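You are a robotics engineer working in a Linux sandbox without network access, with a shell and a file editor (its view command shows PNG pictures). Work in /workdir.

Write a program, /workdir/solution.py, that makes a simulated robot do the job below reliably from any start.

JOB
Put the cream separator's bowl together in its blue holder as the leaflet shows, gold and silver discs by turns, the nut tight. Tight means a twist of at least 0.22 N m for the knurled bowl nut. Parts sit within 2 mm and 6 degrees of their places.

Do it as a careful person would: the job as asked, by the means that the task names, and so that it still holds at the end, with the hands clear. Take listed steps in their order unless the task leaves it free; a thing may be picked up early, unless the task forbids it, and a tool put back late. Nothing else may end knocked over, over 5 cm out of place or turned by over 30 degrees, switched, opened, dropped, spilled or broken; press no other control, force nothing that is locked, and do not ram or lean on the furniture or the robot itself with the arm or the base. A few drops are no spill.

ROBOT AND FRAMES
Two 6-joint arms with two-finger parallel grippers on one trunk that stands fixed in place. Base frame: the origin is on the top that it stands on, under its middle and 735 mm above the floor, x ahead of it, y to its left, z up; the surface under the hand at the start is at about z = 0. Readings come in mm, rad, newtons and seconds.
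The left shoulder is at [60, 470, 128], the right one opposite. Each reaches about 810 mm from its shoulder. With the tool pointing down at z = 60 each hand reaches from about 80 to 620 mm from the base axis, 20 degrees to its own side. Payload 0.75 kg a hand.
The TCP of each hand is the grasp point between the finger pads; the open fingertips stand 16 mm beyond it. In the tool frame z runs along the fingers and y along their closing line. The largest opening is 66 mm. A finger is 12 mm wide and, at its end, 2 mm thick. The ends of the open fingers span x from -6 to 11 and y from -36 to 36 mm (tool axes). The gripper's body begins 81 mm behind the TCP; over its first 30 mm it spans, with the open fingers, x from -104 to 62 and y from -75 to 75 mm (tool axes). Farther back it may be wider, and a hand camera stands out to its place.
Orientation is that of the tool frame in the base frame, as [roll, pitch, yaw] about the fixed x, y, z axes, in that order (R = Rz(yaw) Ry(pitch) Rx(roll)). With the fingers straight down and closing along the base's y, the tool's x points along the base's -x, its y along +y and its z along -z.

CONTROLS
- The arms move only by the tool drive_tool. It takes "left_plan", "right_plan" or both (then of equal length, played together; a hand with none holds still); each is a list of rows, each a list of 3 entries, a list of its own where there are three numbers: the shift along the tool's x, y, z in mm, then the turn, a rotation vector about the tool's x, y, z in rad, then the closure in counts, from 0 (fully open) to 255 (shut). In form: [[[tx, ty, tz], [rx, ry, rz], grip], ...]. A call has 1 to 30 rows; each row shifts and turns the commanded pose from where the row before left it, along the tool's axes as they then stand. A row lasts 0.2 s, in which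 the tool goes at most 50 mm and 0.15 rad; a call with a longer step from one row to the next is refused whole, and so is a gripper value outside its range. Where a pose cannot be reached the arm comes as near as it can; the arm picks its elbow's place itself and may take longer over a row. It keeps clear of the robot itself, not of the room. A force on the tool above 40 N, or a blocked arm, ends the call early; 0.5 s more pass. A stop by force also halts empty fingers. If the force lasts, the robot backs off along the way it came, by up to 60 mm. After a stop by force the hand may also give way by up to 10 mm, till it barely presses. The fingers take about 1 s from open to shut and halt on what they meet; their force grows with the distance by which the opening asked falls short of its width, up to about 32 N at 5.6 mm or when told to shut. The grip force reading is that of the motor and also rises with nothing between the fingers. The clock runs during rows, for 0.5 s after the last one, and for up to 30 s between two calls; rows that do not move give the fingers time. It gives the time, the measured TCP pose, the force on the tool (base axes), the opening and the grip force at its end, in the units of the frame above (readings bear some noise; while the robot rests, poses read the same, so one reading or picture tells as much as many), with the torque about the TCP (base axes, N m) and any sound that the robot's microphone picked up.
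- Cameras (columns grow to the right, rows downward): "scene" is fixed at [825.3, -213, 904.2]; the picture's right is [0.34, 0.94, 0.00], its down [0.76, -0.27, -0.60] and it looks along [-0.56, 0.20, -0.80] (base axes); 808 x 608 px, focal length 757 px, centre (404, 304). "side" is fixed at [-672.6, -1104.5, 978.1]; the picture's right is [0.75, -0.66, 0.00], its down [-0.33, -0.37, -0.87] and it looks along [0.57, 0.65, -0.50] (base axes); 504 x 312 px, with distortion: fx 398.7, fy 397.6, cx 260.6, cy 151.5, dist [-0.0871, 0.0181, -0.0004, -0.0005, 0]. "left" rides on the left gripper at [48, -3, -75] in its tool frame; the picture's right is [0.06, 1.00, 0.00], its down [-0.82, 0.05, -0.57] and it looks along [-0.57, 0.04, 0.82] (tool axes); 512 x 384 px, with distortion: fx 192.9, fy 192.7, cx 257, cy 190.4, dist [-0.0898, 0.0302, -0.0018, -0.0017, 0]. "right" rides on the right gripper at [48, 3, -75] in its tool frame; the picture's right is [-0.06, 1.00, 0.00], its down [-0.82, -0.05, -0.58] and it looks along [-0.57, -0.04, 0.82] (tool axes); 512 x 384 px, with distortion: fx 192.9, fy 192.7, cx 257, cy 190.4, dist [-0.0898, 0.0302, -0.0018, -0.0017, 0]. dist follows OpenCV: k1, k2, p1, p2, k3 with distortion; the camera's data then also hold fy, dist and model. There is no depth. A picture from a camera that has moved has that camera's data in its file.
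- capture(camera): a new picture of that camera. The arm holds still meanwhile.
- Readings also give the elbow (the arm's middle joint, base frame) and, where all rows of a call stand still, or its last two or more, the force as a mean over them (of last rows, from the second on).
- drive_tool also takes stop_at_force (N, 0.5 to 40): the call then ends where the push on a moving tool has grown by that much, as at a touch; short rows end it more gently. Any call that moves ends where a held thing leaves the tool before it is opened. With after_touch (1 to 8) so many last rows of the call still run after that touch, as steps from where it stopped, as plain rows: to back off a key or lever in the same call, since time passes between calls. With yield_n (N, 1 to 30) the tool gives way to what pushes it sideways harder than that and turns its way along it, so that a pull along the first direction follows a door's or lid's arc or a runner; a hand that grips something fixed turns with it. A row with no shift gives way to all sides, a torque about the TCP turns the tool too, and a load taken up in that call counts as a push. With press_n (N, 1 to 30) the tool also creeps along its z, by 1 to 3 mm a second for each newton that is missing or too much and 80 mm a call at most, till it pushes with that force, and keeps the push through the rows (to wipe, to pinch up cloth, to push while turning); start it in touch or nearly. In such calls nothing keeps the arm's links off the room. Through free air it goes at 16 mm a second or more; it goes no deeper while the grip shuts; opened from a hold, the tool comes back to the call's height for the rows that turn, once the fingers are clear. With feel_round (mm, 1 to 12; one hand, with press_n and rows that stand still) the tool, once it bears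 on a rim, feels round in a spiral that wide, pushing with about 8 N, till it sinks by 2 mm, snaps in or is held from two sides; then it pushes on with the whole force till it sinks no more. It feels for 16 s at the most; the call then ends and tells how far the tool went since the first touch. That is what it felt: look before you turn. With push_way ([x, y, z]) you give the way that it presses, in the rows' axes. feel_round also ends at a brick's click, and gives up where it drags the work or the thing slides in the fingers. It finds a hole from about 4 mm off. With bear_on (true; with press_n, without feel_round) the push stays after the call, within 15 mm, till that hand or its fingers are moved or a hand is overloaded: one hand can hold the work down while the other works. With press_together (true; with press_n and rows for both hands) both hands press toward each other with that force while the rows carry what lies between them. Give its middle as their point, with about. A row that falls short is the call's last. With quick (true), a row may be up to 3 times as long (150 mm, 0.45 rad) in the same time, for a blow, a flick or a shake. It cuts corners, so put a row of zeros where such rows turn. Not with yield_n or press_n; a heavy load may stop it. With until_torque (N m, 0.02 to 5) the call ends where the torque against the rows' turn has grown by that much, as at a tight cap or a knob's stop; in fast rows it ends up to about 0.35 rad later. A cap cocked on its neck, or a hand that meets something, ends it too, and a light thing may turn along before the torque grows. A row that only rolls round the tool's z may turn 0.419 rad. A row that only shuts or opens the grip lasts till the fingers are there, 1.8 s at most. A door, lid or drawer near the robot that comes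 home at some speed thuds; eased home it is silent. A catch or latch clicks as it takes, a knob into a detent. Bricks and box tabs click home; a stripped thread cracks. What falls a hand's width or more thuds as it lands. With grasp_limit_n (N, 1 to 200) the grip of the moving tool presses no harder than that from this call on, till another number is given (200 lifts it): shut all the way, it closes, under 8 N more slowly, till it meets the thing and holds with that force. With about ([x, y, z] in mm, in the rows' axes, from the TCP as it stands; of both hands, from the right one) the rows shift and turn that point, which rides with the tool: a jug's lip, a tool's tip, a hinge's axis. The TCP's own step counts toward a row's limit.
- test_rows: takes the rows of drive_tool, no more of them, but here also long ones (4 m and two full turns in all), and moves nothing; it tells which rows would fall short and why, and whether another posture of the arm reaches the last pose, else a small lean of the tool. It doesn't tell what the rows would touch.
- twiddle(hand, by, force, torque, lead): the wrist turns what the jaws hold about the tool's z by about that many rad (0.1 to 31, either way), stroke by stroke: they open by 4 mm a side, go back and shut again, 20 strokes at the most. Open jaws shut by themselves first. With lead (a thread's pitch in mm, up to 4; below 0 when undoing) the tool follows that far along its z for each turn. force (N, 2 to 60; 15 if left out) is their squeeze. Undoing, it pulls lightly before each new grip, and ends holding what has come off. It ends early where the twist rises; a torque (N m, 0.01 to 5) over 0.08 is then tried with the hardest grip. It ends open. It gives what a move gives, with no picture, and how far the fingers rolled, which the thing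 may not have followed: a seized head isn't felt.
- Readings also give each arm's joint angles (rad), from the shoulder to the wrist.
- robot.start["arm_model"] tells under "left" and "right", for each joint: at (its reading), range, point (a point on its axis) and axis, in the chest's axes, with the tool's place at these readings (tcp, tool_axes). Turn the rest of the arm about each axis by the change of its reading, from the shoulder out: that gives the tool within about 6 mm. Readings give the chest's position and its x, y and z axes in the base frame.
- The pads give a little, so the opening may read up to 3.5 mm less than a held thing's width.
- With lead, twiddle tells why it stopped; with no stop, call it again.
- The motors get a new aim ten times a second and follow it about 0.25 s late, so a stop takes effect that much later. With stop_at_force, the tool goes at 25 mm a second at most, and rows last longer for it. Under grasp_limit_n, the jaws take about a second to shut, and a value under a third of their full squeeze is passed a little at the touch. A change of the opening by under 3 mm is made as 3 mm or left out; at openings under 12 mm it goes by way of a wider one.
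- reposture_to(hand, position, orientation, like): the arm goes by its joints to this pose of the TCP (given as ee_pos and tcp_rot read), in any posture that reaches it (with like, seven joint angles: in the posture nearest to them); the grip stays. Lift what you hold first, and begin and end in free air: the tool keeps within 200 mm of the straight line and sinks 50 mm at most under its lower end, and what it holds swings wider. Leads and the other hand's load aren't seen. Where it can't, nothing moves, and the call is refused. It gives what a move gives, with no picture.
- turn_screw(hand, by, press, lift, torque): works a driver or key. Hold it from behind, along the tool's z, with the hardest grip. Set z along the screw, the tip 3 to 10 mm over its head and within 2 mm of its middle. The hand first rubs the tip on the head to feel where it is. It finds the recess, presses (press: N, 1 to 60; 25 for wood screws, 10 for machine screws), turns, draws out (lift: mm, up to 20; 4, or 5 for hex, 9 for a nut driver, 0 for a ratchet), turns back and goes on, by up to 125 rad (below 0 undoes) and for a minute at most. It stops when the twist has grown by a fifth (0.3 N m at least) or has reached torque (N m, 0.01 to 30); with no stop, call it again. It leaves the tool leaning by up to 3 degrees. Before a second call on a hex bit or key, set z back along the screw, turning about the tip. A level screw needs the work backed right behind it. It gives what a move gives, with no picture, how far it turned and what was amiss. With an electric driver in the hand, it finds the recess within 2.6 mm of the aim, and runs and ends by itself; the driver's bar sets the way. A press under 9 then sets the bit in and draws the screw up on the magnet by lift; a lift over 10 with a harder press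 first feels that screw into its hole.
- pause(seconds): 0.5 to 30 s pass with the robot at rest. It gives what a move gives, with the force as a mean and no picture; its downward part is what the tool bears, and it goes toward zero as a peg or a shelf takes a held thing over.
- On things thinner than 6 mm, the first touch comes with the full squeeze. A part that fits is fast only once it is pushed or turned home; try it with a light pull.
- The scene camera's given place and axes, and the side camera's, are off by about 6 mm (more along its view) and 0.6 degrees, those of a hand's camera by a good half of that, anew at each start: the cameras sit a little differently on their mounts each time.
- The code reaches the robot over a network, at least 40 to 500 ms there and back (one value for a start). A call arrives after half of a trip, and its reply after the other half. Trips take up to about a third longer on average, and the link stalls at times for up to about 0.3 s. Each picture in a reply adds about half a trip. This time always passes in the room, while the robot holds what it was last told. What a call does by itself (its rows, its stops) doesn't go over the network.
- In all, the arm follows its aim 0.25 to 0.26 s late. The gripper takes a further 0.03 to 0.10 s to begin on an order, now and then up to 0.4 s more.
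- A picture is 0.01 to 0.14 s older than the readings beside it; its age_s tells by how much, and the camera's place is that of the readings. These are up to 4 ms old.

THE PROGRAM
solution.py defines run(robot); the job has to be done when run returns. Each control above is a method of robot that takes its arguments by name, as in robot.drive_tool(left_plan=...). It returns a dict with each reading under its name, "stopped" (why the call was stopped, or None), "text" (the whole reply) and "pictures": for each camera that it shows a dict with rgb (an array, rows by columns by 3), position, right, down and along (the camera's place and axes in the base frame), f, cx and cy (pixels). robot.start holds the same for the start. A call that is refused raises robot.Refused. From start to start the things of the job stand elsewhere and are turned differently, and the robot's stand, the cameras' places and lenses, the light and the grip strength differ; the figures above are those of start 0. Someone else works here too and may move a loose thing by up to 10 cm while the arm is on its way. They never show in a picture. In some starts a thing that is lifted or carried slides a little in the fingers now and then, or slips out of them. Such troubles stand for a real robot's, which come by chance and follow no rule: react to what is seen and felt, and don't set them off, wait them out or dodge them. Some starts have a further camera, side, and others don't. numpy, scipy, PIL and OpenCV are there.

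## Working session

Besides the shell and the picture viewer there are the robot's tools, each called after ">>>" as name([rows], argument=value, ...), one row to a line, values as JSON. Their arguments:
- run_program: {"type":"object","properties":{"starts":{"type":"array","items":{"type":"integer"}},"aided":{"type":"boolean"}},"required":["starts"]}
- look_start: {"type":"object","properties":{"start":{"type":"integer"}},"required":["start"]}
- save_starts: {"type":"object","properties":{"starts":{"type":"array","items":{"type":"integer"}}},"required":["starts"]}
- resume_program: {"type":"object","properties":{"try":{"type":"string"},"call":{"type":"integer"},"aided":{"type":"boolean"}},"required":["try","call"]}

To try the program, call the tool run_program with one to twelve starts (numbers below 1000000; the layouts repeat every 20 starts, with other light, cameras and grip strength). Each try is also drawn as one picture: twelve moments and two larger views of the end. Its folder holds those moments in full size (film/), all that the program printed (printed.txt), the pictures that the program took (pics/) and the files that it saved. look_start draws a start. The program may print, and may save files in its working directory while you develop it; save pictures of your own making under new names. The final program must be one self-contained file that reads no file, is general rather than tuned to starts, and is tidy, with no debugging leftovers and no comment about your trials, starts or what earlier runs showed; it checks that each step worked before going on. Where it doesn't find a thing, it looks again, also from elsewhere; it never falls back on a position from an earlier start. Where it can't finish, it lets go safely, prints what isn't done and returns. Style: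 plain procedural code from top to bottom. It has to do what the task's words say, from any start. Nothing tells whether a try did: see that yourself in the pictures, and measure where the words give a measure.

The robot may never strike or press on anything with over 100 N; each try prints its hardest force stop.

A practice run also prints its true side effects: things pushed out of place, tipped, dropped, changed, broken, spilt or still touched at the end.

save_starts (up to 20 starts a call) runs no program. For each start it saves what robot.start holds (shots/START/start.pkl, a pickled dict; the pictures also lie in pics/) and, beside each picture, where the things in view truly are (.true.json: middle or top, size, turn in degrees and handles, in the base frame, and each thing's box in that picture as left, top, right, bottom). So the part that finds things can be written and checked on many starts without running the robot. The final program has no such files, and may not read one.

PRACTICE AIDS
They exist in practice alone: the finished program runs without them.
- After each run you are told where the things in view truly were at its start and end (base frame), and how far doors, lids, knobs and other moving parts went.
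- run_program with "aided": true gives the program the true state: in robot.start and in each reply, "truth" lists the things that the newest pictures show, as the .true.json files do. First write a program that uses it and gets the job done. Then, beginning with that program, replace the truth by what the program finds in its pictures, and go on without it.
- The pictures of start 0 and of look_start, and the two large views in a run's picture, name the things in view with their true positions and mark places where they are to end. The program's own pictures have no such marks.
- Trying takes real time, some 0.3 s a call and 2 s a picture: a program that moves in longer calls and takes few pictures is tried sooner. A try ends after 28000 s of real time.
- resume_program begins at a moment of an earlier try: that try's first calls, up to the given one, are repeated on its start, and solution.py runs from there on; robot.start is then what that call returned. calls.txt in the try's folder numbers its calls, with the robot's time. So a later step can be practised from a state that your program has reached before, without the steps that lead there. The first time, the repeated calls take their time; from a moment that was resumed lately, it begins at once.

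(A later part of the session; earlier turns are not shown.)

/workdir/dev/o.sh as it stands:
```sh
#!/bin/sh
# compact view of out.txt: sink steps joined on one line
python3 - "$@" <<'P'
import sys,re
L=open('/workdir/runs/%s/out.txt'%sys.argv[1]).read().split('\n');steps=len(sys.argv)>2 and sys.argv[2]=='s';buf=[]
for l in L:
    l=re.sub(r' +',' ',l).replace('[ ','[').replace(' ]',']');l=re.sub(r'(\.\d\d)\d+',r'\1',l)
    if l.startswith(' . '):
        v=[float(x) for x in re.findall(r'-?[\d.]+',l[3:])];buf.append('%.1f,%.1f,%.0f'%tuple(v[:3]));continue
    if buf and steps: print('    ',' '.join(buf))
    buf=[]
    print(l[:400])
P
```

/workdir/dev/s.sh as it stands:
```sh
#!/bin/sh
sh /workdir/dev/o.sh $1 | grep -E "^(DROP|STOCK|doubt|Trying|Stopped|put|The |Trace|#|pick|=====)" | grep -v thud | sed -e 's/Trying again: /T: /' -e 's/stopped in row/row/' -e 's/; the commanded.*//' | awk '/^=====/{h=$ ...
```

```bash
cd /workdir; for s in 170 171 172 173 174 175 176 177 178 179; do echo "#### $s"; sh dev/s.sh 046_start$s 130 | grep -v "torque grew\|===== 14\|===== 0 "; done
```

```text
#### 170
===== 13 nut # 630
pick nut right 0.58 0.0 [-75.38 -327.05 9.22] 0.0
put [-114.5 -15.96 29.05] 1.73 0.00 0.0
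pick nut left 1.96 0.0 [-114.18 -14.66 8.91] 0.0
The bowl is together, and its nut has taken 0.30 N m.
#### 171
===== 12 hood # 622
pick top disc left 0.0 0.56 [95.58 340.13 25.52] 0.0
T: the hood is not where it was.
pick hood right 0.78 0.0 [-74.02 -189.78 9.64] 0.01
===== 13 nut # 674
pick nut right -0.19 0.0 [-47.51 -425.7 10.35] 0.0
T: the nut has slid in the fingers.
The bowl is together, and its nut has taken 0.35 N m.
#### 172
===== 7 gold disc # 378
pick gold disc left -0.58 0.16 [94.98 255.15 26.11] 0.0
T: the gold disc is not on its seat.
pick gold disc left 0.39 0.16 [-2.23 -1.58 98.43] 0.37
pick gold disc left 0.39 0.16 [-2.13 -1.63 97.96] 0.36
T: the gold disc is not where it was.
pick gold disc left -0.58 0.16 [-85.33 339.98 25.98] 0.0
T: the gold disc is not on its seat.
pick gold disc left -0.98 0.16 [-0.48 0.41 80.46] 0.0
T: the gold disc is not on its seat.
pick gold disc left -0.98 0.16 [-0.22 0.37 80.56] 0.0
T: the gold disc is not on its seat.
pick gold disc left -0.98 0.16 [-0.77 1.21 80.53] 0.0
T: the gold disc is not on its seat.
pick gold disc left -0.98 0.16 [-1.02 1.09 80.62] 0.0
T: the gold disc is not on its seat.
Stopped: the gold disc could not be set on. Not done: set the gold disc on, set the silver disc on, set the gold disc on, set the 
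#### 173
===== 2 distributor # 131
pick ring right 1.57 0.0 [80.08 -275.18 18.92] 0.0
T: the distributor is not where it was.
pick distributor right -0.19 0.0 [179.28 -514.76 0.02] 0.00
pick nut right 0.98 0.0 [-64.19 -266.01 8.72] 0.0
The bowl is together, and its nut has taken 0.32 N m.
#### 174
===== 1 ring # 92
pick distributor right 0.39 0.0 [155.9 -279.43 9.07] 0.0
put [-99.57 -13.15 61.57] 1.21 0.00 0.0
pick ring right 1.57 0.24 [80.13 -275.42 18.9] 0.0
===== 12 hood # 615
pick top disc left -0.39 0.16 [94.73 340.34 26.61] 0.0
T: the hood is not where it was.
pick hood right 0.78 0.32 [-71.13 -269.73 9.13] 0.00
===== 13 nut # 670
pick nut right 0.19 0.0 [-39.05 -422.23 9.47] 0.0
put [-114.78 -14.92 28.64] 1.73 0.00 0.0
pick nut left 1.96 0.0 [-112.83 -12.88 9.27] 0.0
The bowl is together, and its nut has taken 0.30 N m.
#### 175
T: the spindle is not where it was.
pick spindle right 0.78 0.0 [39.29 -127.83 8.83] 0.0
pick nut right 0.78 0.0 [-48.14 -280.7 8.49] 0.0
The bowl is together, and its nut has taken 0.36 N m.
#### 176
===== 13 nut # 635
pick nut right 0.58 0.0 [-55.34 -365.07 9.31] 0.0
put [-114.89 -19.05 28.43] 1.73 0.00 0.0
pick nut left 1.96 0.0 [-113.35 -18.39 9.1] 0.0
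The bowl is together, and its nut has taken 0.35 N m.
#### 177
===== 6 silver disc # 340
pick gold disc left -0.78 0.32 [4.9 254.99 25.83] 0.0
T: the silver disc is not where it was.
pick silver disc left -0.98 0.32 [-85.12 170.18 26.19] 0.0
===== 12 hood # 642
pick hood right 0.98 0.16 [-83.01 -138.63 9.01] 0.0
#654 STOPPED row 9 (right hand): the held thing left the tool
T: the hood is not in the hand.
pick hood right 1.37 0.16 [-84.25 -142.65 9.03] 0.0
===== 13 nut # 704
T: the nut is not where it was.
pick nut right 0.78 0.0 [-7.87 -192.27 8.14] 0.0
#725 STOPPED row 9 (right hand): the held thing left the tool
T: the nut is not in the hand.
pick nut right 0.19 0.0 [-9.86 -192.28 9.19] 0.0
The bowl is together, and its nut has taken 0.36 N m.
#### 178
pick nut right 0.39 0.0 [-34.39 -274.92 9.69] 0.0
The bowl is together, and its nut has taken 0.36 N m.
#### 179
===== 10 silver disc # 507
pick silver disc left -0.19 0.0 [4.82 340.12 26.14] 0.0
#522 STOPPED row 19 (left hand): the held thing left the tool
T: the silver disc is not on the bowl.
pick silver disc left 1.57 -2.56 [-8.04 97.31 21.39] 3.14
put [-105.71 -40.26 30.87] -0.68 0.56 3.13
pick silver disc left 2.35 2.32 [-101.81 -44.07 21.82] 3.14
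pick silver disc left 2.35 2.32 [-101.78 -44.09 21.99] 3.14
put [-103.95 -74.6 52.15] -1.21 1.28 1.05
pick silver disc left -0.39 0.0 [-106.27 -69.94 9.71] 0.0
pick silver disc left -0.39 0.0 [-106.25 -69.93 9.76] 0.0
pick silver disc left -0.39 0.0 [-106.25 -69.95 9.75] 0.0
===== 13 nut # 791
pick nut right 0.98 0.0 [-75.18 -201.85 8.66] 0.0
put [-115.04 -65.08 28.69] 1.73 0.02 0.0
pick nut left -2.94 0.0 [-116.57 -64.96 9.16] 0.0
The bowl is together, and its nut has taken 0.47 N m.
```

```bash
cd /workdir; ls dev dev/parts; wc -l dev/parts/*; cat dev/parts/g_fit.py
```

```text
dev:
__pycache__
an1.py
an2.py
an3.py
build.sh
c.py
cal1.pkl
cal1.py
cal2.pkl
cal2.py
core.py
drop.py
e1.py
ed.py
expo.py
final.py
fing.py
fing2.py
full.py
inject.py
kin1.py
lib.py
m0.png
m1.png
mont.py
nut1.py
nut2.py
nut3.py
o.sh
parts
parts_041
pf.py
pf2.py
pv.py
replay.py
res.py
res2.py
res3.py
s.sh
solution_041.py
t1.py
t2.py
t3.py
tm.py
v.png
vis.py
w.png
wrap.py

dev/parts:
a_head.py
b_vision.py
c_motion.py
d_look.py
e_find.py
f_grip.py
g_fit.py
z_dev.py
  292 dev/parts/a_head.py
  316 dev/parts/b_vision.py
  247 dev/parts/c_motion.py
   96 dev/parts/d_look.py
  231 dev/parts/e_find.py
  386 dev/parts/f_grip.py
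  348 dev/parts/g_fit.py
   23 dev/parts/z_dev.py
 1939 total


# ---------------------------------------------------------------- the spindle's square foot

def foot_edges(frame, eye):
    corners = FOOT_HALF * np.array([[1, 1, 0], [-1, 1, 0], [-1, -1, 0], [1, -1, 0]])
    outlines = [(FOOT_HALF - FOOT_CHAMFER, 0.0), (FOOT_HALF, FOOT_CHAMFER), (FOOT_HALF, FOOT_HEIGHT)]
    edges = np.vstack([line(corner + FOOT_CHAMFER * UP, corner + FOOT_HEIGHT * UP, 1.0) for corner in corners]
                      + [rectangle(half, half, height, 1.5) for half, height in outlines])
    points, eye = edges[:, :3] - (FOOT_CHAMFER + 0.05) * UP, carry(inv(frame), eye) - FOOT_CHAMFER * UP
    return edges[~block_hides((FOOT_HALF, FOOT_HALF, FOOT_HEIGHT), points, eye)]


def show_part(cell, arm, roll):
    """Holds the part up, its underside leaning toward the other hand, and gives that hand's picture of it."""
    part, other = arm["held"], other_arm(cell, arm)
    place = np.array([-70, (shoulder_of(arm)[1] + shoulder_of(other)[1]) / 2, 205])
    heading = heading_to(other, place)
    frame = pose(place, turn(turn(heading * UP) @ [0, 0.55, 0]))
    travel(cell, arm, within_reach(arm, hand_for(part, frame, heading_to(arm, place) + roll)))
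    check_hold(cell, arm)
    axes = hand_axes(heading, 0.68)
    eye = part["frame"][:3, 3] - turn(heading * UP) @ [145, 0, 25]
    travel(cell, other, pose(eye - axes @ other["lens"][:3, 3], axes))
    pic = look(cell, other)
    move(cell, other, pose(turn(heading * UP) @ [-70, 0, 0]) @ hand_at(other))
    return pic


def foot_turn(pic, guess):
    """How the spindle's foot is turned in this picture, and how well the picture bears that out."""
    frame, _ = fit_part([pic], "spindle", guess, [], 3.0, 0.01, (8, 6, 4, 3, 2, 1.5, 1.5))
    turns, spread = span(np.pi / 4, 0.02), np.array([0.8, 0.8, 0.8, 0.005, 0.005, 0.1])
    frames = [frame @ pose(np.zeros(3), turn(angle * UP)) for angle in turns]
    best = np.argmax([scan(pic, foot_edges(one, pic["pose"][:3, 3]), one[None], 0.5)[0][0] for one in frames])
    u, _, support, _ = fit([pic], foot_edges, lambda v: frames[best] @ twist(v * spread), np.zeros(6), (3, 2, 1.5, 1))
    return turns[best] + u[5] * spread[5], support


def find_foot(cell, arm):
    """Finds how the held spindle's square foot is turned, from two views that agree."""
    part, found = arm["held"], []
    for roll in (-0.3, 0.3, 0.0, 0.6, -0.6):
        angle, support = foot_turn(show_part(cell, arm, roll), part["frame"])
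        note("foot", angle, support)
        if support > 0.4:
            miss = min([wrapped(other - angle, np.pi / 2) for other in found], key=abs, default=np.inf)
            if abs(miss) < 0.06:
                part["in hand"] = part["in hand"] @ pose(np.zeros(3), turn((angle + miss / 2) * UP))
                return
            found.append(angle)
    raise Trouble("the spindle's foot could not be made out")


# ---------------------------------------------------------------- setting parts on

def lower(cell, arm, height, stride, slack):
    """Lowers the held part along the bowl's axis, and gives the height that it has come to."""
    goal = raised(cell["axis"], height)
    sink(cell, arm, lambda: way_to(arm, goal), UP, stride, slack)
    note("  down", height, way_to(arm, goal), lean_of(hand_at(arm) @ arm["held"]["in hand"]))
    return height - way_to(arm, goal)[2]


def line_up(cell, arm, roll, pitch=1e-6):
    """Brings the held part upright onto the bowl's axis, to just over the place where it meets its fit."""
    part, axis = arm["held"], cell["axis"]
    near, entry = ENTRIES[part["kind"]]
    heading = heading_to(arm, axis[:3, 3]) + roll
    rest(cell, other_arm(cell, arm))
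    travel(cell, arm, within_reach(arm, hand_for(part, raised(axis, near + 40), heading, pitch)))
    check_hold(cell, arm)
    move(cell, arm, hand_for(part, raised(axis, near + 20), heading, pitch), 6.0)
    check_hold(cell, arm)
    lower(cell, arm, entry + 9, 6.0, 0.3)
    check_hold(cell, arm)
    if lean_of(part["frame"]) > (0.12 if part["kind"] == "ring" else 0.05):
        raise Trouble(f"the {part['name']} has slid in the fingers")
    lower(cell, arm, entry + 1, 2.0, 0.2)


def set_on(cell, arm, seat):
    """Lowers the held part to its seat. The ring is let go where the fingertips come near the flange."""
    part = arm["held"]
    kind, entry = part["kind"], ENTRIES[part["kind"]][1]
    if kind == "spindle":
        find_foot(cell, arm)
    if hand_corners(hand_for(part, raised(cell["axis"], seat), 0.0), FULL_OPENING)[:, 2].min() < SOCKET_TOP - 4:
        raise Trouble(f"the {part['name']} has swung too far in the fingers")
    line_up(cell, arm, 0.0, np.pi / 2 if kind == "spindle" else 1e-6)
    lowest = seat + (3.5 if kind == "ring" else 0.5)
    if lower(cell, arm, max(lowest, entry - 8), 3.0, 0.5) > entry - 3:
        raise Trouble(f"the {part['name']} did not go on")
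    lower(cell, arm, lowest, 5.0, 0.8)


def spread_ring(cell, arm):
    """Pushes a ring that has caught on the spindle's step off it, by opening the fingers inside it, crosswise."""
    rest(cell, other_arm(cell, arm))
    for roll in (-np.pi / 4, np.pi / 4):
        axes = hand_axes(heading_to(arm, np.zeros(3)) + roll, 0.0)
        goal = pose(carry(cell["axis"], SPINDLE_STEP * UP) - axes @ [2.5, 0, FINGERTIP], axes)
        if arm["width"] > 50:
            travel(cell, arm, raised(goal, 95))
        open_to(cell, arm, 28.0)
        for height in (50, 18):
            move(cell, arm, raised(goal, height), 8.0)
            look(cell, arm)
        sink(cell, arm, lambda: (raised(goal, -1.5) - hand_at(arm))[:3, 3], UP, 2.5)
        note("spread", (goal - hand_at(arm))[:3, 3])
        open_to(cell, arm, 47.0)
        move(cell, arm, raised(hand_at(arm), 30), 6.0)
    open_to(cell, arm, FULL_OPENING)


def sits_at(cell, part, pics, height):
    """Whether the pictures show this part, by shape and colour, upright on the axis at this height."""
    kind, place = part["kind"], raised(cell["axis"], height)
    part["frame"] = place
    found = measure(cell, part, [red_only(pic) for pic in pics] if kind == "ring" else pics, 3.0)
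    miss = carry(part["frame"], GRIPS[kind][0] * UP) - carry(place, GRIPS[kind][0] * UP)
    name = name_of(pics, kind, part["frame"], things_in(cell, part))
    note("sits", found, name, miss, lean_of(part["frame"]), part.get("support"))
    in_place = norm(miss[:2]) < 3 and -3 < miss[2] < 2 and lean_of(part["frame"]) < (0.08 if kind == "nut" else 0.05)
    return found and part["support"] > 0.6 and name == part["name"] and in_place


def find_on_axis(cell, part, pics, lowest):
    """Looks for a part that has stuck on its way down."""
    kind, pivot = part["kind"], pose(MOUTHS.get(part["kind"], 0.0) * UP)
    leans = [pivot @ pose(np.zeros(3), turn(lean)) @ inv(pivot) for lean in grid(span(0.4, 0.08), span(0.4, 0.08), [0])]
    tries = []
    for height in np.arange(lowest, ENTRIES[kind][0] + 12, 2.5):
        place = raised(cell["axis"], height)
        scans = [scan(pic, part_edges(kind, place, pic["pose"][:3, 3]), place @ leans, 1.5) for pic in pics]
        totals, counts = np.sum(scans, axis=0)
        scores = totals / (counts + 20)
        tries.append((scores.max(), place @ leans[scores.argmax()]))
    for _, frame in sorted(tries, key=lambda one: -one[0])[:4]:
        part["frame"] = frame
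        if measure(cell, part, pics, 3.0) and name_of(pics, kind, part["frame"], things_in(cell, part)) == part["name"]:
            return True
    return False


def check_seat(cell, arm, part, height):
    """Sees that a part sits where it belongs, from more sides if the first picture leaves a doubt."""
    if not sits_at(cell, part, [look(cell, arm)], height):
        if part["kind"] == "ring" and part["support"] > 0.6:
            raise Trouble("the ring is not on its seat")
        pics = study_holder(cell, arm, max(0, height + height_of(part["kind"]) - 70))
        if not sits_at(cell, part, pics, height):
            if find_on_axis(cell, part, pics, height):
                raise Trouble(f"the {part['name']} is not on its seat")
            raise forget(cell, part, "is not on the bowl")
    if part["kind"] == "spindle":
        cell["axis"] = pose(np.r_[part["frame"][:2, 3] / 2, cell["axis"][2, 3]])
    part["frame"], part["seated"] = raised(cell["axis"], height), True
    truth(cell)


# ---------------------------------------------------------------- the nut

def roll_hand(cell, arm, angle, step, **options):
    """Turns the hand about its fingers, clockwise from above. Gives the last reply."""
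    count = 1 + int(abs(angle) / step)
    return play(cell, arm, [[[0, 0, 0], [0, 0, angle / count], arm["grip"]]] * count, **options)


def start_nut(cell, arm):
    """Sets the held nut on the spindle's tip and turns it onto the thread."""
    if abs(arm["held"]["in hand"][2, 2]) < np.cos(0.07) or norm(carry(arm["held"]["in hand"], 11 * UP)[:2]) > 3.5:
        put_down(cell, arm)
        raise Trouble("the nut sat askew in the fingers")
    line_up(cell, arm, STROKE / 2)
    if lower(cell, arm, THREAD_START - 5, 2.0, 0.5) > THREAD_START + 3:
        raise Trouble("the nut did not go on")
    roll_hand(cell, arm, STROKE, 0.18, until_torque=SNUG_TWIST)


def reach_for_nut(cell, arm, nut, seat):
    """Winds the wrist back and brings the open fingers round the nut on its thread."""
    place = raised(cell["axis"], seat)
    goal = grip_pose(GRIPS["nut"], raised(place, NUT_RISE), heading_to(arm, place[:3, 3]) + STROKE / 2, 0.0)
    goal[:2, 3] += NUT_OFFSET * turn(heading_of(goal) * UP)[:2, 0]
    if norm(goal[:3, 3] - hand_at(arm)[:3, 3]) < 14:
        roll_hand(cell, arm, wrapped(heading_of(hand_at(arm)) - heading_to(arm, place[:3, 3])) - STROKE / 2, 0.4)
    else:
        move(cell, arm, raised(goal, 18), 8.0)
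    for _ in range(4):
        if not measure(cell, nut, [look(cell, arm)], 3.0) or norm(nut["frame"][:2, 3] - place[:2, 3]) > 4:
            raise Trouble("the nut was not seen on its thread")
        aim = (goal + (nut["frame"] - place) / 2)[:3, 3]
        leeway = 3.5 + max(0, aim[2] - goal[2, 3])
        if hand_at(arm)[2, 3] > aim[2] + leeway:
            sink(cell, arm, lambda: aim - hand_at(arm)[:3, 3], UP, 3.0)
        way = aim - hand_at(arm)[:3, 3]
        note("nut", nut["frame"][:3, 3] - place[:3, 3], way, np.arccos(-hand_at(arm)[2, 2]))
        if norm(way[:2]) < 2.2 and abs(way[2]) < leeway:
            return
        move(cell, arm, raised(goal, 18), 8.0)
    raise Trouble("the fingers did not come round the nut")


def grip_nut(cell, arm):
    open_to(cell, arm, 0.0, grasp_limit_n=200)
    if abs(arm["width"] - GRIPS["nut"][1]) > 3:
        raise Trouble("the fingers missed the nut")


def twist_after_step(cell, arm):
    return roll_hand(cell, arm, 0.059, 0.03)[arm["name"] + "_moment"][2]


def pull_tight(cell, arm):
    """Turns the snug nut on in small steps, and gives the twist that it has taken beyond the wrist's friction."""
    friction = np.mean([twist_after_step(cell, arm) for _ in range(3)][1:])
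    grip_nut(cell, arm)
    twists, width = [0.0], arm["width"]
    while len(twists) < 16:
        twists.append(twist_after_step(cell, arm) - friction)
        slipping = twists[-1] < max(twists) - 0.15 or abs(arm["width"] - width) > 1
        if slipping or np.mean(twists[-2:]) > AIMED_TWIST:
            break
    note("twists", friction, np.array(twists), cell["robot"].log[-1][2][arm["name"] + "_finger_force"])
    return np.convolve(twists, [0.5, 0.5]).max()


def tighten(cell, nut, seat):
    """Runs the nut down stroke by stroke and pulls it tight."""
    arm, snug = upright_arm(cell), False
    for _ in range(24):
        twist_taken = 0.0
        try:
            reach_for_nut(cell, arm, nut, seat)
            if snug and abs(nut["frame"][2, 3] - cell["axis"][2, 3] - seat) < 2:
                twist_taken, snug = pull_tight(cell, arm), False
            else:
                grip_nut(cell, arm)
                snug = bool(roll_hand(cell, arm, STROKE, 0.18, until_torque=SNUG_TWIST)["stopped"])
            open_to(cell, arm, NUT_CLEARANCE)
        except Trouble as trouble:
            print(f"Trying again: {trouble}.")
            stand_back(cell, arm)
        if twist_taken > TIGHT_TWIST + 0.05:
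            stand_back(cell, arm)
            check_seat(cell, arm, nut, seat)
            return twist_taken
    raise Trouble("the nut did not come tight")


# ---------------------------------------------------------------- the job

def start_afresh(cell, arm):
    """Puts down what the hand holds, so that it can be gripped anew; else opens the empty hand."""
    try:
        if arm["held"]:
            put_down(cell, arm)
    except Trouble as trouble:
        print(f"Trying again: {trouble}.")
    if arm["grip"] and not arm["held"]:
        open_to(cell, arm, FULL_OPENING)


def deliver(cell, arm, seat):
    """Sets the held part on and lets go. One that slips out over the bowl may have fallen into its place."""
    part = arm["held"]
    try:
        if part["name"] == "nut":
            start_nut(cell, arm)
        else:
            set_on(cell, arm, seat)
        let_go(cell, arm)
    except Trouble:
        if arm["held"] or norm(part["frame"][:2, 3]) > 25:
            raise
        cell["parts"].append(cell["lost"].pop())
        stand_back(cell, arm)


def add_part(cell, name, seat):
    """One step of the leaflet, tried again where something goes amiss. Gives the part."""
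    for _ in range(7):
        carrier = next((arm for arm in cell["arms"] if arm["held"] and arm["held"]["name"] == name), None)
        try:
            part = carrier["held"] if carrier else seek(cell, name)
            if name == "ring" and not carrier and norm(part["frame"][:2, 3]) < 11:
                arm = upright_arm(cell)
                spread_ring(cell, arm)
            else:
                arm = carrier or fetch(cell, name)
                part = arm["held"]
                deliver(cell, arm, seat)
            check_seat(cell, arm, part, THREAD_START - 1.5 if name == "nut" else seat)
            return part
        except Trouble as trouble:
            print(f"Trying again: {trouble}.")
        for arm in cell["arms"]:
            if carrier or not arm["held"]:
                start_afresh(cell, arm)
    raise Trouble(f"the {name} could not be set on")


def get_ready(cell):
    """Calibrates both arms and finds the parts."""
    for arm in cell["arms"]:
        get_bearings(cell, arm)
    sides = []
    for arm in cell["arms"]:
        rest(cell, other_arm(cell, arm))
        pics = study_holder(cell, arm, 0.0) + survey(cell, arm, SURVEYS[0])
        sides.append([dict(pic, pose=camera_at(arm, pic["q"], arm["errors"])) for pic in pics])
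    for kind in MARKS:
        for pics in sides if "disc" in kind else sides[::-1]:
            take_stock(cell, pics, kind)
    note([(p['name'],p['frame'][:3,3].round().tolist(),round(float(p['support']),2)) for p in cell['parts'] if p['support']<.8], len(cell["parts"]))


def stand_clear(cell):
    """Puts down whatever a hand still holds, and takes both hands away."""
    for arm in sorted(cell["arms"], key=lambda arm: norm(hand_at(arm)[:2, 3])):
        try:
            if arm["held"]:
                put_down(cell, arm)
            if arm["grip"]:
                open_to(cell, arm, FULL_OPENING)
            if arm["sights"]:
                rest(cell, arm)
        except (Trouble, cell["robot"].Refused) as trouble:
            print(f"The {arm['name']} hand is not clear: {trouble}.")


def run(robot):
    cell = {"robot": robot, "arms": [make_arm(robot.start, name) for name in ("left", "right")],
            "axis": pose((SOCKET_TOP - FOOT_HEIGHT) * UP),
            "parts": [], "lost": [], "looked at": [], "failed grips": []}
    to_do = [f"set the {name} on" for name, _ in STEPS] + ["tighten the nut"]
    try:
        get_ready(cell)
        for name, seat in STEPS:
            checkpoint(cell, name)
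            part = add_part(cell, name, seat)
            to_do.pop(0)
        checkpoint(cell, "tighten")
        print(f"The bowl is together, and its nut has taken {tighten(cell, part, seat):.2f} N m.")
    except (Failure, robot.Refused) as trouble:
        print(f"Stopped: {trouble}. Not done: {', '.join(to_do)}.")
    stand_clear(cell)
```

```bash
cd /workdir; cat dev/parts/f_grip.py
```

```text
# ---------------------------------------------------------------- keeping track of parts

def other_arm(cell, arm):
    return next(other for other in cell["arms"] if other is not arm)


def loose_parts(cell, name):
    return [part for part in cell["parts"] if part["name"] == name and not part["seated"]]


def forget(cell, part, why):
    """Notes that a part has gone from where it was, and gives the trouble to be raised."""
    cell["parts"] = [other for other in cell["parts"] if other is not part]
    cell["lost"].append(part)
    return Trouble(f"the {part['name']} {why}")


def look_round(cell, place):
    """Pictures of the surroundings of a place, from several sides."""
    arm = min(cell["arms"], key=lambda arm: norm(shoulder_of(arm)[:2] - place[:2]))
    rest(cell, other_arm(cell, arm))
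    pics = []
    for roll, back in [(0.0, 90), (0.8, 30), (0.0, -30), (-0.8, 30)]:
        heading = (heading_to(arm, place) if place[0] > -180 else np.pi) + roll
        x, y, _ = place - turn(heading * UP) @ [back, 0, 0]
        travel(cell, arm, within_reach(arm, pose([np.clip(x, -150, 130), y, 200], hand_axes(heading, 0.0))))
        pics.append(look(cell, arm))
    return pics


def search(cell, pics, kind, near, distance):
    """Adds the strayed parts that the pictures show. A doubtful one is first looked at from close by."""
    for part in strayed_parts(pics, kind, things_in(cell), near, distance)[:3]:
        middle, views = middle_of(kind, part["frame"]), pics
        if part["name"] not in missing_names(cell, kind):
            continue
        if part["support"] < CLEAR_FIT:
            if any(norm(middle - place) < 12 for place in cell["looked at"]):
                continue
            cell["looked at"].append(middle)
            views = look_round(cell, middle)
            note("doubt", part["name"], middle, part["support"])
            part = next(iter(strayed_parts(views, kind, things_in(cell), middle, 0.0)), None)
        if part and part["name"] in missing_names(cell, kind):
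            note("found", part["name"], middle_of(kind, part["frame"]), lean_of(part["frame"]), part["support"])
            measure(cell, part, best_views(views, middle_of(kind, part["frame"])) or views, 1.5)
            cell["parts"].append(part)


def seek(cell, name):
    """The handiest loose part of this name. Looks for parts that have gone, and farther afield if need be."""
    cell["looked at"] = []
    while cell["lost"]:
        part = cell["lost"].pop()
        place = middle_of(part["kind"], part["frame"])
        search(cell, look_round(cell, place), part["kind"], place, 200.0)
    for places in SURVEYS + SURVEYS[:1]:
        for arm in cell["arms"]:
            if not loose_parts(cell, name):
                rest(cell, other_arm(cell, arm))
                place = np.array([0, 280 * np.sign(shoulder_of(arm)[1])])
                search(cell, survey(cell, arm, places), KINDS[name], place, 330.0)
    if not loose_parts(cell, name):
        raise Failure(f"no {name} was found")
    return min(loose_parts(cell, name), key=lambda part: norm(part["frame"][:2, 3]) * (1 + lean_of(part["frame"])))


# ---------------------------------------------------------------- choosing a grip

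def grip_of(kind, frame):
    return UPSIDE_DOWN_GRIPS.get(kind, GRIPS[kind]) if lean_of(frame) > UPSIDE_DOWN else GRIPS[kind]


def grip_pose(grip, frame, heading, tilt):
    """The hand's pose for a grip of a part at this frame; heading and tilt are reckoned in the part's axes."""
    height, _, pad_x, pad_z, _ = grip
    if frame[2, 3] < BOARD_TOP + 5 and lean_of(frame) < TOPPLED:
        height = max(height, (FINGERTIP - pad_z) * np.cos(tilt) + 5 * abs(np.sin(tilt)) - 1)
    axes = frame[:3, :3] @ hand_axes(heading, tilt)
    return pose(carry(frame, height * UP) - axes @ [pad_x, 0, pad_z], axes)


def way_out(frame):
    """The direction in which a part is lifted."""
    return frame[:3, 2] if lean_of(frame) < TOPPLED else UP


def hover_height(kind):
    return max(45.0, height_of(kind) - GRIPS[kind][0] + 30)


def strain(arm, hands):
    """A cost for how nearly these poses stretch the arm out; infinite if one is out of reach."""
    postures = [posture_for(arm, hand) for hand in hands]
    if any(q is None or lean_of(inv(hand) @ hand_at(arm, q)) > 0.06 for q, hand in zip(postures, hands)):
        return np.inf
    return max(3 * max(0, 1.0 - q[2]) ** 2 + 3 * max(0, 0.5 - abs(q[4])) for q in postures)


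def seat_strain(arm, kind, tilt):
    top = pose((SOCKET_TOP - FOOT_HEIGHT + ENTRIES[kind][0] + (15 if kind == "nut" else 40)) * UP)
    rolls = (-0.8, 0.8) if kind == "spindle" else (0.0,)
    return strain(arm, [grip_pose(GRIPS[kind], top, heading_to(arm, np.zeros(3)) + roll, tilt) for roll in rolls])


def upright_arm(cell):
    """The arm that best reaches the bowl with its fingers straight down."""
    return min(cell["arms"], key=lambda arm: seat_strain(arm, "nut", 0.0))


def ways_to_grip(part, frame, choices):
    """From choices of (cost, arm, tilt), the (cost, arm, heading, tilt) that suit the way a part lies."""
    on_rails = part["kind"] == "ring" and is_over(RAILS, frame[:3, 3])
    for cost, arm, tilt in choices:
        ahead = heading_to(arm, frame[:3, 3])
        for heading in np.arange(-16, 16) * np.pi / 16:
            axes = frame[:3, :3] @ hand_axes(heading, tilt)
            slant = abs(axes[2, 1]) if lean_of(frame) > TOPPLED else 0.0
            along_rails = abs(wrapped(heading_of(axes) - np.pi / 2, np.pi)) < 0.1
            if cost < np.inf and slant < 0.3 and axes[2, 2] < -0.5 and (along_rails or not on_rails):
                yield cost + slant + 0.1 * abs(wrapped(heading_of(axes) - ahead)), arm, heading, tilt


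def is_covered(cell, part, frame):
    """Whether lifting a part from this frame would upset a loose one whose rim overhangs it."""
    middle = middle_of(part["kind"], frame)
    for other in cell["parts"]:
        way = middle_of(other["kind"], other["frame"]) - middle
        overhangs = way[2] > 8 and norm(way[:2]) < radius_of(other["kind"]) + radius_of(part["kind"]) - 1
        if overhangs and "disc" in other["kind"] and other is not part and not other["seated"]:
            return True
    return False


def doubt_about(cell, part, frame, arm, hands):
    """A cost for how much of a part is hidden on the way to a grip, and for how often that grip has failed."""
    hidden = 0.0
    for hand in hands[1:]:
        eye = carry(hand, arm["lens"][:3, 3])
        edges = part_edges(part["kind"], frame, eye)
        hidden = max(hidden, 1 - len(unhidden(edges, frame, eye, things_in(cell, part))) / len(edges))
    failures = sum(norm(twist_of(inv(hands[0]) @ other) * [1, 1, 1, 30, 30, 30]) < 12 for other in cell["failed grips"])
    return 3 * max(0, hidden - 0.15) + 0.5 * failures if hidden < 0.35 and failures < 2 else np.inf


def best_grip(cell, part, frame, choices):
    """The best way to take a part at this frame, from choices of (cost, arm, tilt): arm, heading and tilt."""
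    if is_covered(cell, part, frame):
        return None
    kind, points, toppled = part["kind"], obstacles(cell, part), lean_of(frame) > TOPPLED
    least, best = np.inf, None
    for cost, arm, heading, tilt in sorted(ways_to_grip(part, frame, choices), key=lambda way: way[0]):
        hand = grip_pose(grip_of(kind, frame), frame, heading, tilt)
        hands = [pose(share * hover_height(kind) * way_out(frame)) @ hand for share in (0, 0.5, 1)]
        if cost >= least or toppled and floor_gap(hand_corners(hand, FULL_OPENING)) < 1.5:
            continue
        room = min(room_for(one, FULL_OPENING, points) for one in hands)
        cost += 0.1 * max(0, 12 - room) + strain(arm, hands[::2]) if room > 3.5 else np.inf
        cost += doubt_about(cell, part, frame, arm, hands) if cost < least else 0.0
        if cost < least and (not toppled or route(arm, hands[-1])):
            least, best = cost, (arm, heading, tilt)
    return best


def plan_grip(cell, part, frame):
    """A grip with which the same arm can also set the part on."""
    tilts = np.arange(0, MOST_TILTS.get(part["kind"], 0.65), 0.08)
    return best_grip(cell, part, frame, [(tilt + seat_strain(arm, part["kind"], tilt), arm, tilt)
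                                         for arm in cell["arms"] for tilt in tilts])


def any_grip(cell, part):
    """A grip with which the part can be put elsewhere, as nearly upright as may be."""
    tilts = span(np.pi, 0.08) if lean_of(part["frame"]) > TOPPLED else np.arange(0, 0.65, 0.08)
    choices = [(2 * abs(tilt) + 0.3 * (tilt < 0), arm, tilt) for arm in cell["arms"] for tilt in tilts]
    return best_grip(cell, part, part["frame"], choices)


def turning_grip(cell, part, frame):
    """A grip from the side, with which a part that is upside down can be turned over."""
    return best_grip(cell, part, frame, [(0.0, arm, sign * tilt) for arm in cell["arms"] for tilt in TURNING_TILTS
                                         for sign in (-1, 1)])


def part_in_the_way(cell, part):
    """A loose neighbour that keeps the hands from a part, or None."""
    others = sorted((other for other in cell["parts"] if other is not part),
                    key=lambda other: np.inf if other["seated"] else norm((other["frame"] - part["frame"])[:2, 3]))
    for count, other in enumerate(others[:4], 1):
        if not other["seated"] and any_grip(dict(cell, parts=others[count:]), part):
            return other
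    return None


# ---------------------------------------------------------------- taking parts

def fit_in_hand(pic, hand, part, width, things):
    """Fits the held part, which may have slid or swung between the pads. The ring is squashed by them."""
    kind = part["kind"]
    squash = np.diag([1, (width + PAD_GIVE) / (2 * radius_of(kind)) if kind == "ring" else 1, 1, 1])
    guess = hand @ part["in hand"] @ squash
    fits = [fit_part([pic], kind, guess, things, 0.4, 0.008, (3, 2, 1.5, 1.5)),
            fit_part([pic], kind, guess, things, 3.0, 0.1, (8, 6, 4, 3, 2, 1.5, 1.5))]
    if plainest(fits)[1] < 0.7:
        pads = hand @ pose([part["grip"][2], 0, part["grip"][3]])
        for swing in span(0.2 if kind == "ring" else 1.2, 0.2):
            swung = pads @ pose(np.zeros(3), turn([0, swing, 0])) @ inv(pads) @ guess
            frames = shifted(swung, grid(span(10, 1.5), [0.0], span(18, 1.5)) @ hand[:3, :3].T)
            totals, _ = scan(pic, part_edges(kind, swung, pic["pose"][:3, 3]), frames, 1.5)
            frame, support = fit_part([pic], kind, frames[totals.argmax()], things, 2.0, 0.1)
            fits.append((frame, support - 0.08 - 0.1 * abs(swing)))
    frame, support = plainest(fits)
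    return frame @ inv(squash), support


def check_hold(cell, arm):
    """Looks, and measures how the held part sits in the hand."""
    part, pic = arm["held"], look(cell, arm)
    hand = pic["pose"] @ inv(arm["lens"])
    frame, support = fit_in_hand(pic, hand, part, arm["width"], things_in(cell, part))
    change = twist_of(inv(hand) @ frame @ inv(part["in hand"]))
    if support < 0.75 or norm(change[:3]) > 1: note("hold", part["name"], support, change, arm["width"])
    if support > 0.5:
        part["frame"], part["in hand"] = frame, inv(hand) @ frame


def pick_up(cell, part, arm, heading, tilt):
    kind, up = part["kind"], way_out(part["frame"])
    height, width, _, _, squeeze = part["grip"] = grip_of(kind, part["frame"])

    def over(distance):
        return pose(distance * up) @ grip_pose(part["grip"], part["frame"], heading, tilt)

    def way():
        return over(0)[:3, 3] - hand_at(arm)[:3, 3]

    cell["failed grips"].append(over(0))
    rest(cell, other_arm(cell, arm))
    travel(cell, arm, over(hover_height(kind)))
    pics = [look(cell, arm)]
    if not measure(cell, part, pics, 5.0):
        raise forget(cell, part, "is not where it was")
    for attempt in range(3):
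        move(cell, arm, over(hover_height(kind) - (10 if attempt else 22)), 8.0)
        pics.append(look(cell, arm))
        if not measure(cell, part, [pics[0], pics[-1]], 1.5):
            raise forget(cell, part, "is not where it was")
        note("pick", part["name"], arm["name"], heading, tilt, part["frame"][:3, 3], lean_of(part["frame"]))
        sink(cell, arm, way, up, 4.0, give=17.0)
        if norm(way()) > 5:
            raise forget(cell, part, "could not be reached")
        if kind != "disc" or attempt == 2:
            break
        # A finger that meets a disc too early levers it off its peg, so the aim is checked with the fingers near.
        open_to(cell, arm, width + 8)
        note("  near", way() @ hand_at(arm)[:3, :3])
        if abs(way() @ hand_at(arm)[:3, 1]) < 1.6 and norm(way()) < 3.6:
            break
        open_to(cell, arm, FULL_OPENING)
        move(cell, arm, over(hover_height(kind)), 8.0)
        move(cell, arm, within_reach(arm, over(hover_height(kind) + 40)), 12.0)
    note("  at", way())
    open_to(cell, arm, 0.0, grasp_limit_n=squeeze)
    in_hand = inv(hand_at(arm)) @ part["frame"] @ pose(np.zeros(3), turn(heading * UP))
    part["in hand"] = pose([0, -carry(in_hand, height * UP)[1], 0]) @ in_hand
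    arm["held"] = part
    move(cell, arm, pose(25 * up) @ hand_at(arm), 5.0)
    check_hold(cell, arm)
    cell["failed grips"].pop()


def hand_for(part, frame, heading, pitch=1e-6):
    """The hand's pose that holds the part at this frame, turned about its axis by steps of pitch to the heading."""
    swing = wrapped(heading - heading_of(frame @ inv(part["in hand"])))
    return frame @ pose(np.zeros(3), turn((swing - wrapped(swing, pitch)) * UP)) @ inv(part["in hand"])


def way_to(arm, frame):
    """How far the mouth of the held part's bore is from where this frame has it."""
    mouth = MOUTHS.get(arm["held"]["kind"], 0.0) * UP
    return carry(frame, mouth) - carry(hand_at(arm) @ arm["held"]["in hand"], mouth)


def stand_back(cell, arm):
    open_to(cell, arm, FULL_OPENING)
    move(cell, arm, within_reach(arm, raised(hand_at(arm), 25)), 6.0)


def let_go(cell, arm):
    part = arm["held"]
    part["frame"] = hand_at(arm) @ part["in hand"]
    arm["held"] = None
    stand_back(cell, arm)


def free_spots(cell, part, points):
    """The spots on the board where a part has room, first those between the arms."""
    middle = np.array([-115, np.mean([shoulder_of(arm)[1] for arm in cell["arms"]]), BOARD_TOP])
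    radius = radius_of(part["kind"])
    for spot in sorted(middle + grid(np.arange(0, 230, 15.0), span(360, 20), [0.0]), key=lambda s: norm(s - middle)):
        on_board = np.all(np.abs(spot[:2] - BOARD_MIDDLE) < BOARD_HALF - radius - 5)
        beside_holder = np.any(np.abs(spot[:2]) > HOLDER_BLOCKS[0][:2])
        if on_board and beside_holder and norm(points[:, :2] - spot[:2], axis=1).min() > radius + 18:
            yield spot


def grounded(part, hand):
    """The pose to which the hand can be lowered with its part, and how far the part falls from there."""
    gap = floor_gap(carry(hand @ part["in hand"], skin(part["kind"])))
    descent = min(gap, floor_gap(hand_corners(hand, FULL_OPENING)) - 2)
    return raised(hand, -descent), gap - descent


def leaning_over(part, spot, heading, lean):
    """A pose of the hand that has the part over a spot, and leaning by so much to spare the hand a tilt."""
    hand = hand_for(part, pose(spot), heading)
    hand = hand @ pose(np.zeros(3), turn([0, -np.sign(part["in hand"][0, 2]) * lean, 0]))
    return pose(spot - middle_of(part["kind"], hand @ part["in hand"])) @ hand


def plan_release(cell, arm):
    """The hand's pose for putting the held part down where it can be taken up again to be set on.

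    A part that cannot be held upright there is let go so near upright that it tips that way by itself.
    Failing that it is put down upside down, where there is room for a better grip.
    """
    part = arm["held"]
    points = obstacles(cell, part)
    for lean in RELEASE_LEANS + (np.pi,):
        for spot in free_spots(cell, part, points):
            ways = []
            for roll in (0, 0.5, -0.5, 1, -1, 1.5, -1.5):
                hand, fall = grounded(part, leaning_over(part, spot, heading_to(arm, spot) + roll, lean))
                hands = [raised(hand, height) for height in (0, 30, 60)]
                if fall < 28 and hand[2, 2] < -0.2 and min(room_for(one, FULL_OPENING, points) for one in hands) > 8:
                    ways.append((strain(arm, hands) + 0.1 * abs(roll), hand))
            cost, hand = min(ways, key=lambda way: way[0], default=(np.inf, None))
            if cost < np.inf and route(arm, raised(hand, 30)):
                sunk = raised(hand, -0.5) @ part["in hand"]
                if turning_grip(cell, part, sunk) if lean == np.pi else plan_grip(cell, part, pose(spot)):
                    return hand
    raise Trouble(f"there is no room to put the {part['name']} down")


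def put_down(cell, arm):
    """Puts the held part on a free spot of the board, planning anew if it swings in the fingers on the way."""
    part = arm["held"]
    for _ in range(3):
        hand = plan_release(cell, arm)
        axis = (hand @ part["in hand"])[:3, 2]
        note("put", hand[:3, 3], heading_of(hand), np.arccos(-hand[2, 2]), lean_of(hand @ part["in hand"]))
        travel(cell, arm, raised(hand, 30))
        check_hold(cell, arm)
        if part["frame"][:3, 2] @ axis > np.cos(0.12):
            break
    goal = grounded(part, pose(hand[:3, 3], hand_at(arm)[:3, :3]))[0]
    sink(cell, arm, lambda: goal[:3, 3] - hand_at(arm)[:3, 3], UP, 4.0, 2.0)
    let_go(cell, arm)
    if lean_of(part["frame"]) > 0.15:
        forget(cell, part, "has tipped")
    part["frame"] = levelled(pose([0, 0, BOARD_TOP - part["frame"][2, 3]]) @ part["frame"])


def fetch(cell, name):
    """Takes a part up, and gives the arm that holds it.

    If no arm can both take it and set it on, it is first put elsewhere, or a part that stands in the way is.
    """
    for arm in cell["arms"]:
        if arm["held"]:
            put_down(cell, arm)
    for _ in range(6):
        part = seek(cell, name)
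        grip = plan_grip(cell, part, part["frame"])
        if grip:
            pick_up(cell, part, *grip)
            return grip[0]
        other = part if any_grip(cell, part) else part_in_the_way(cell, part)
        grip = other and any_grip(cell, other)
        if not grip:
            break
        pick_up(cell, other, *grip)
        put_down(cell, grip[0])
    raise forget(cell, part, "is out of reach")
```

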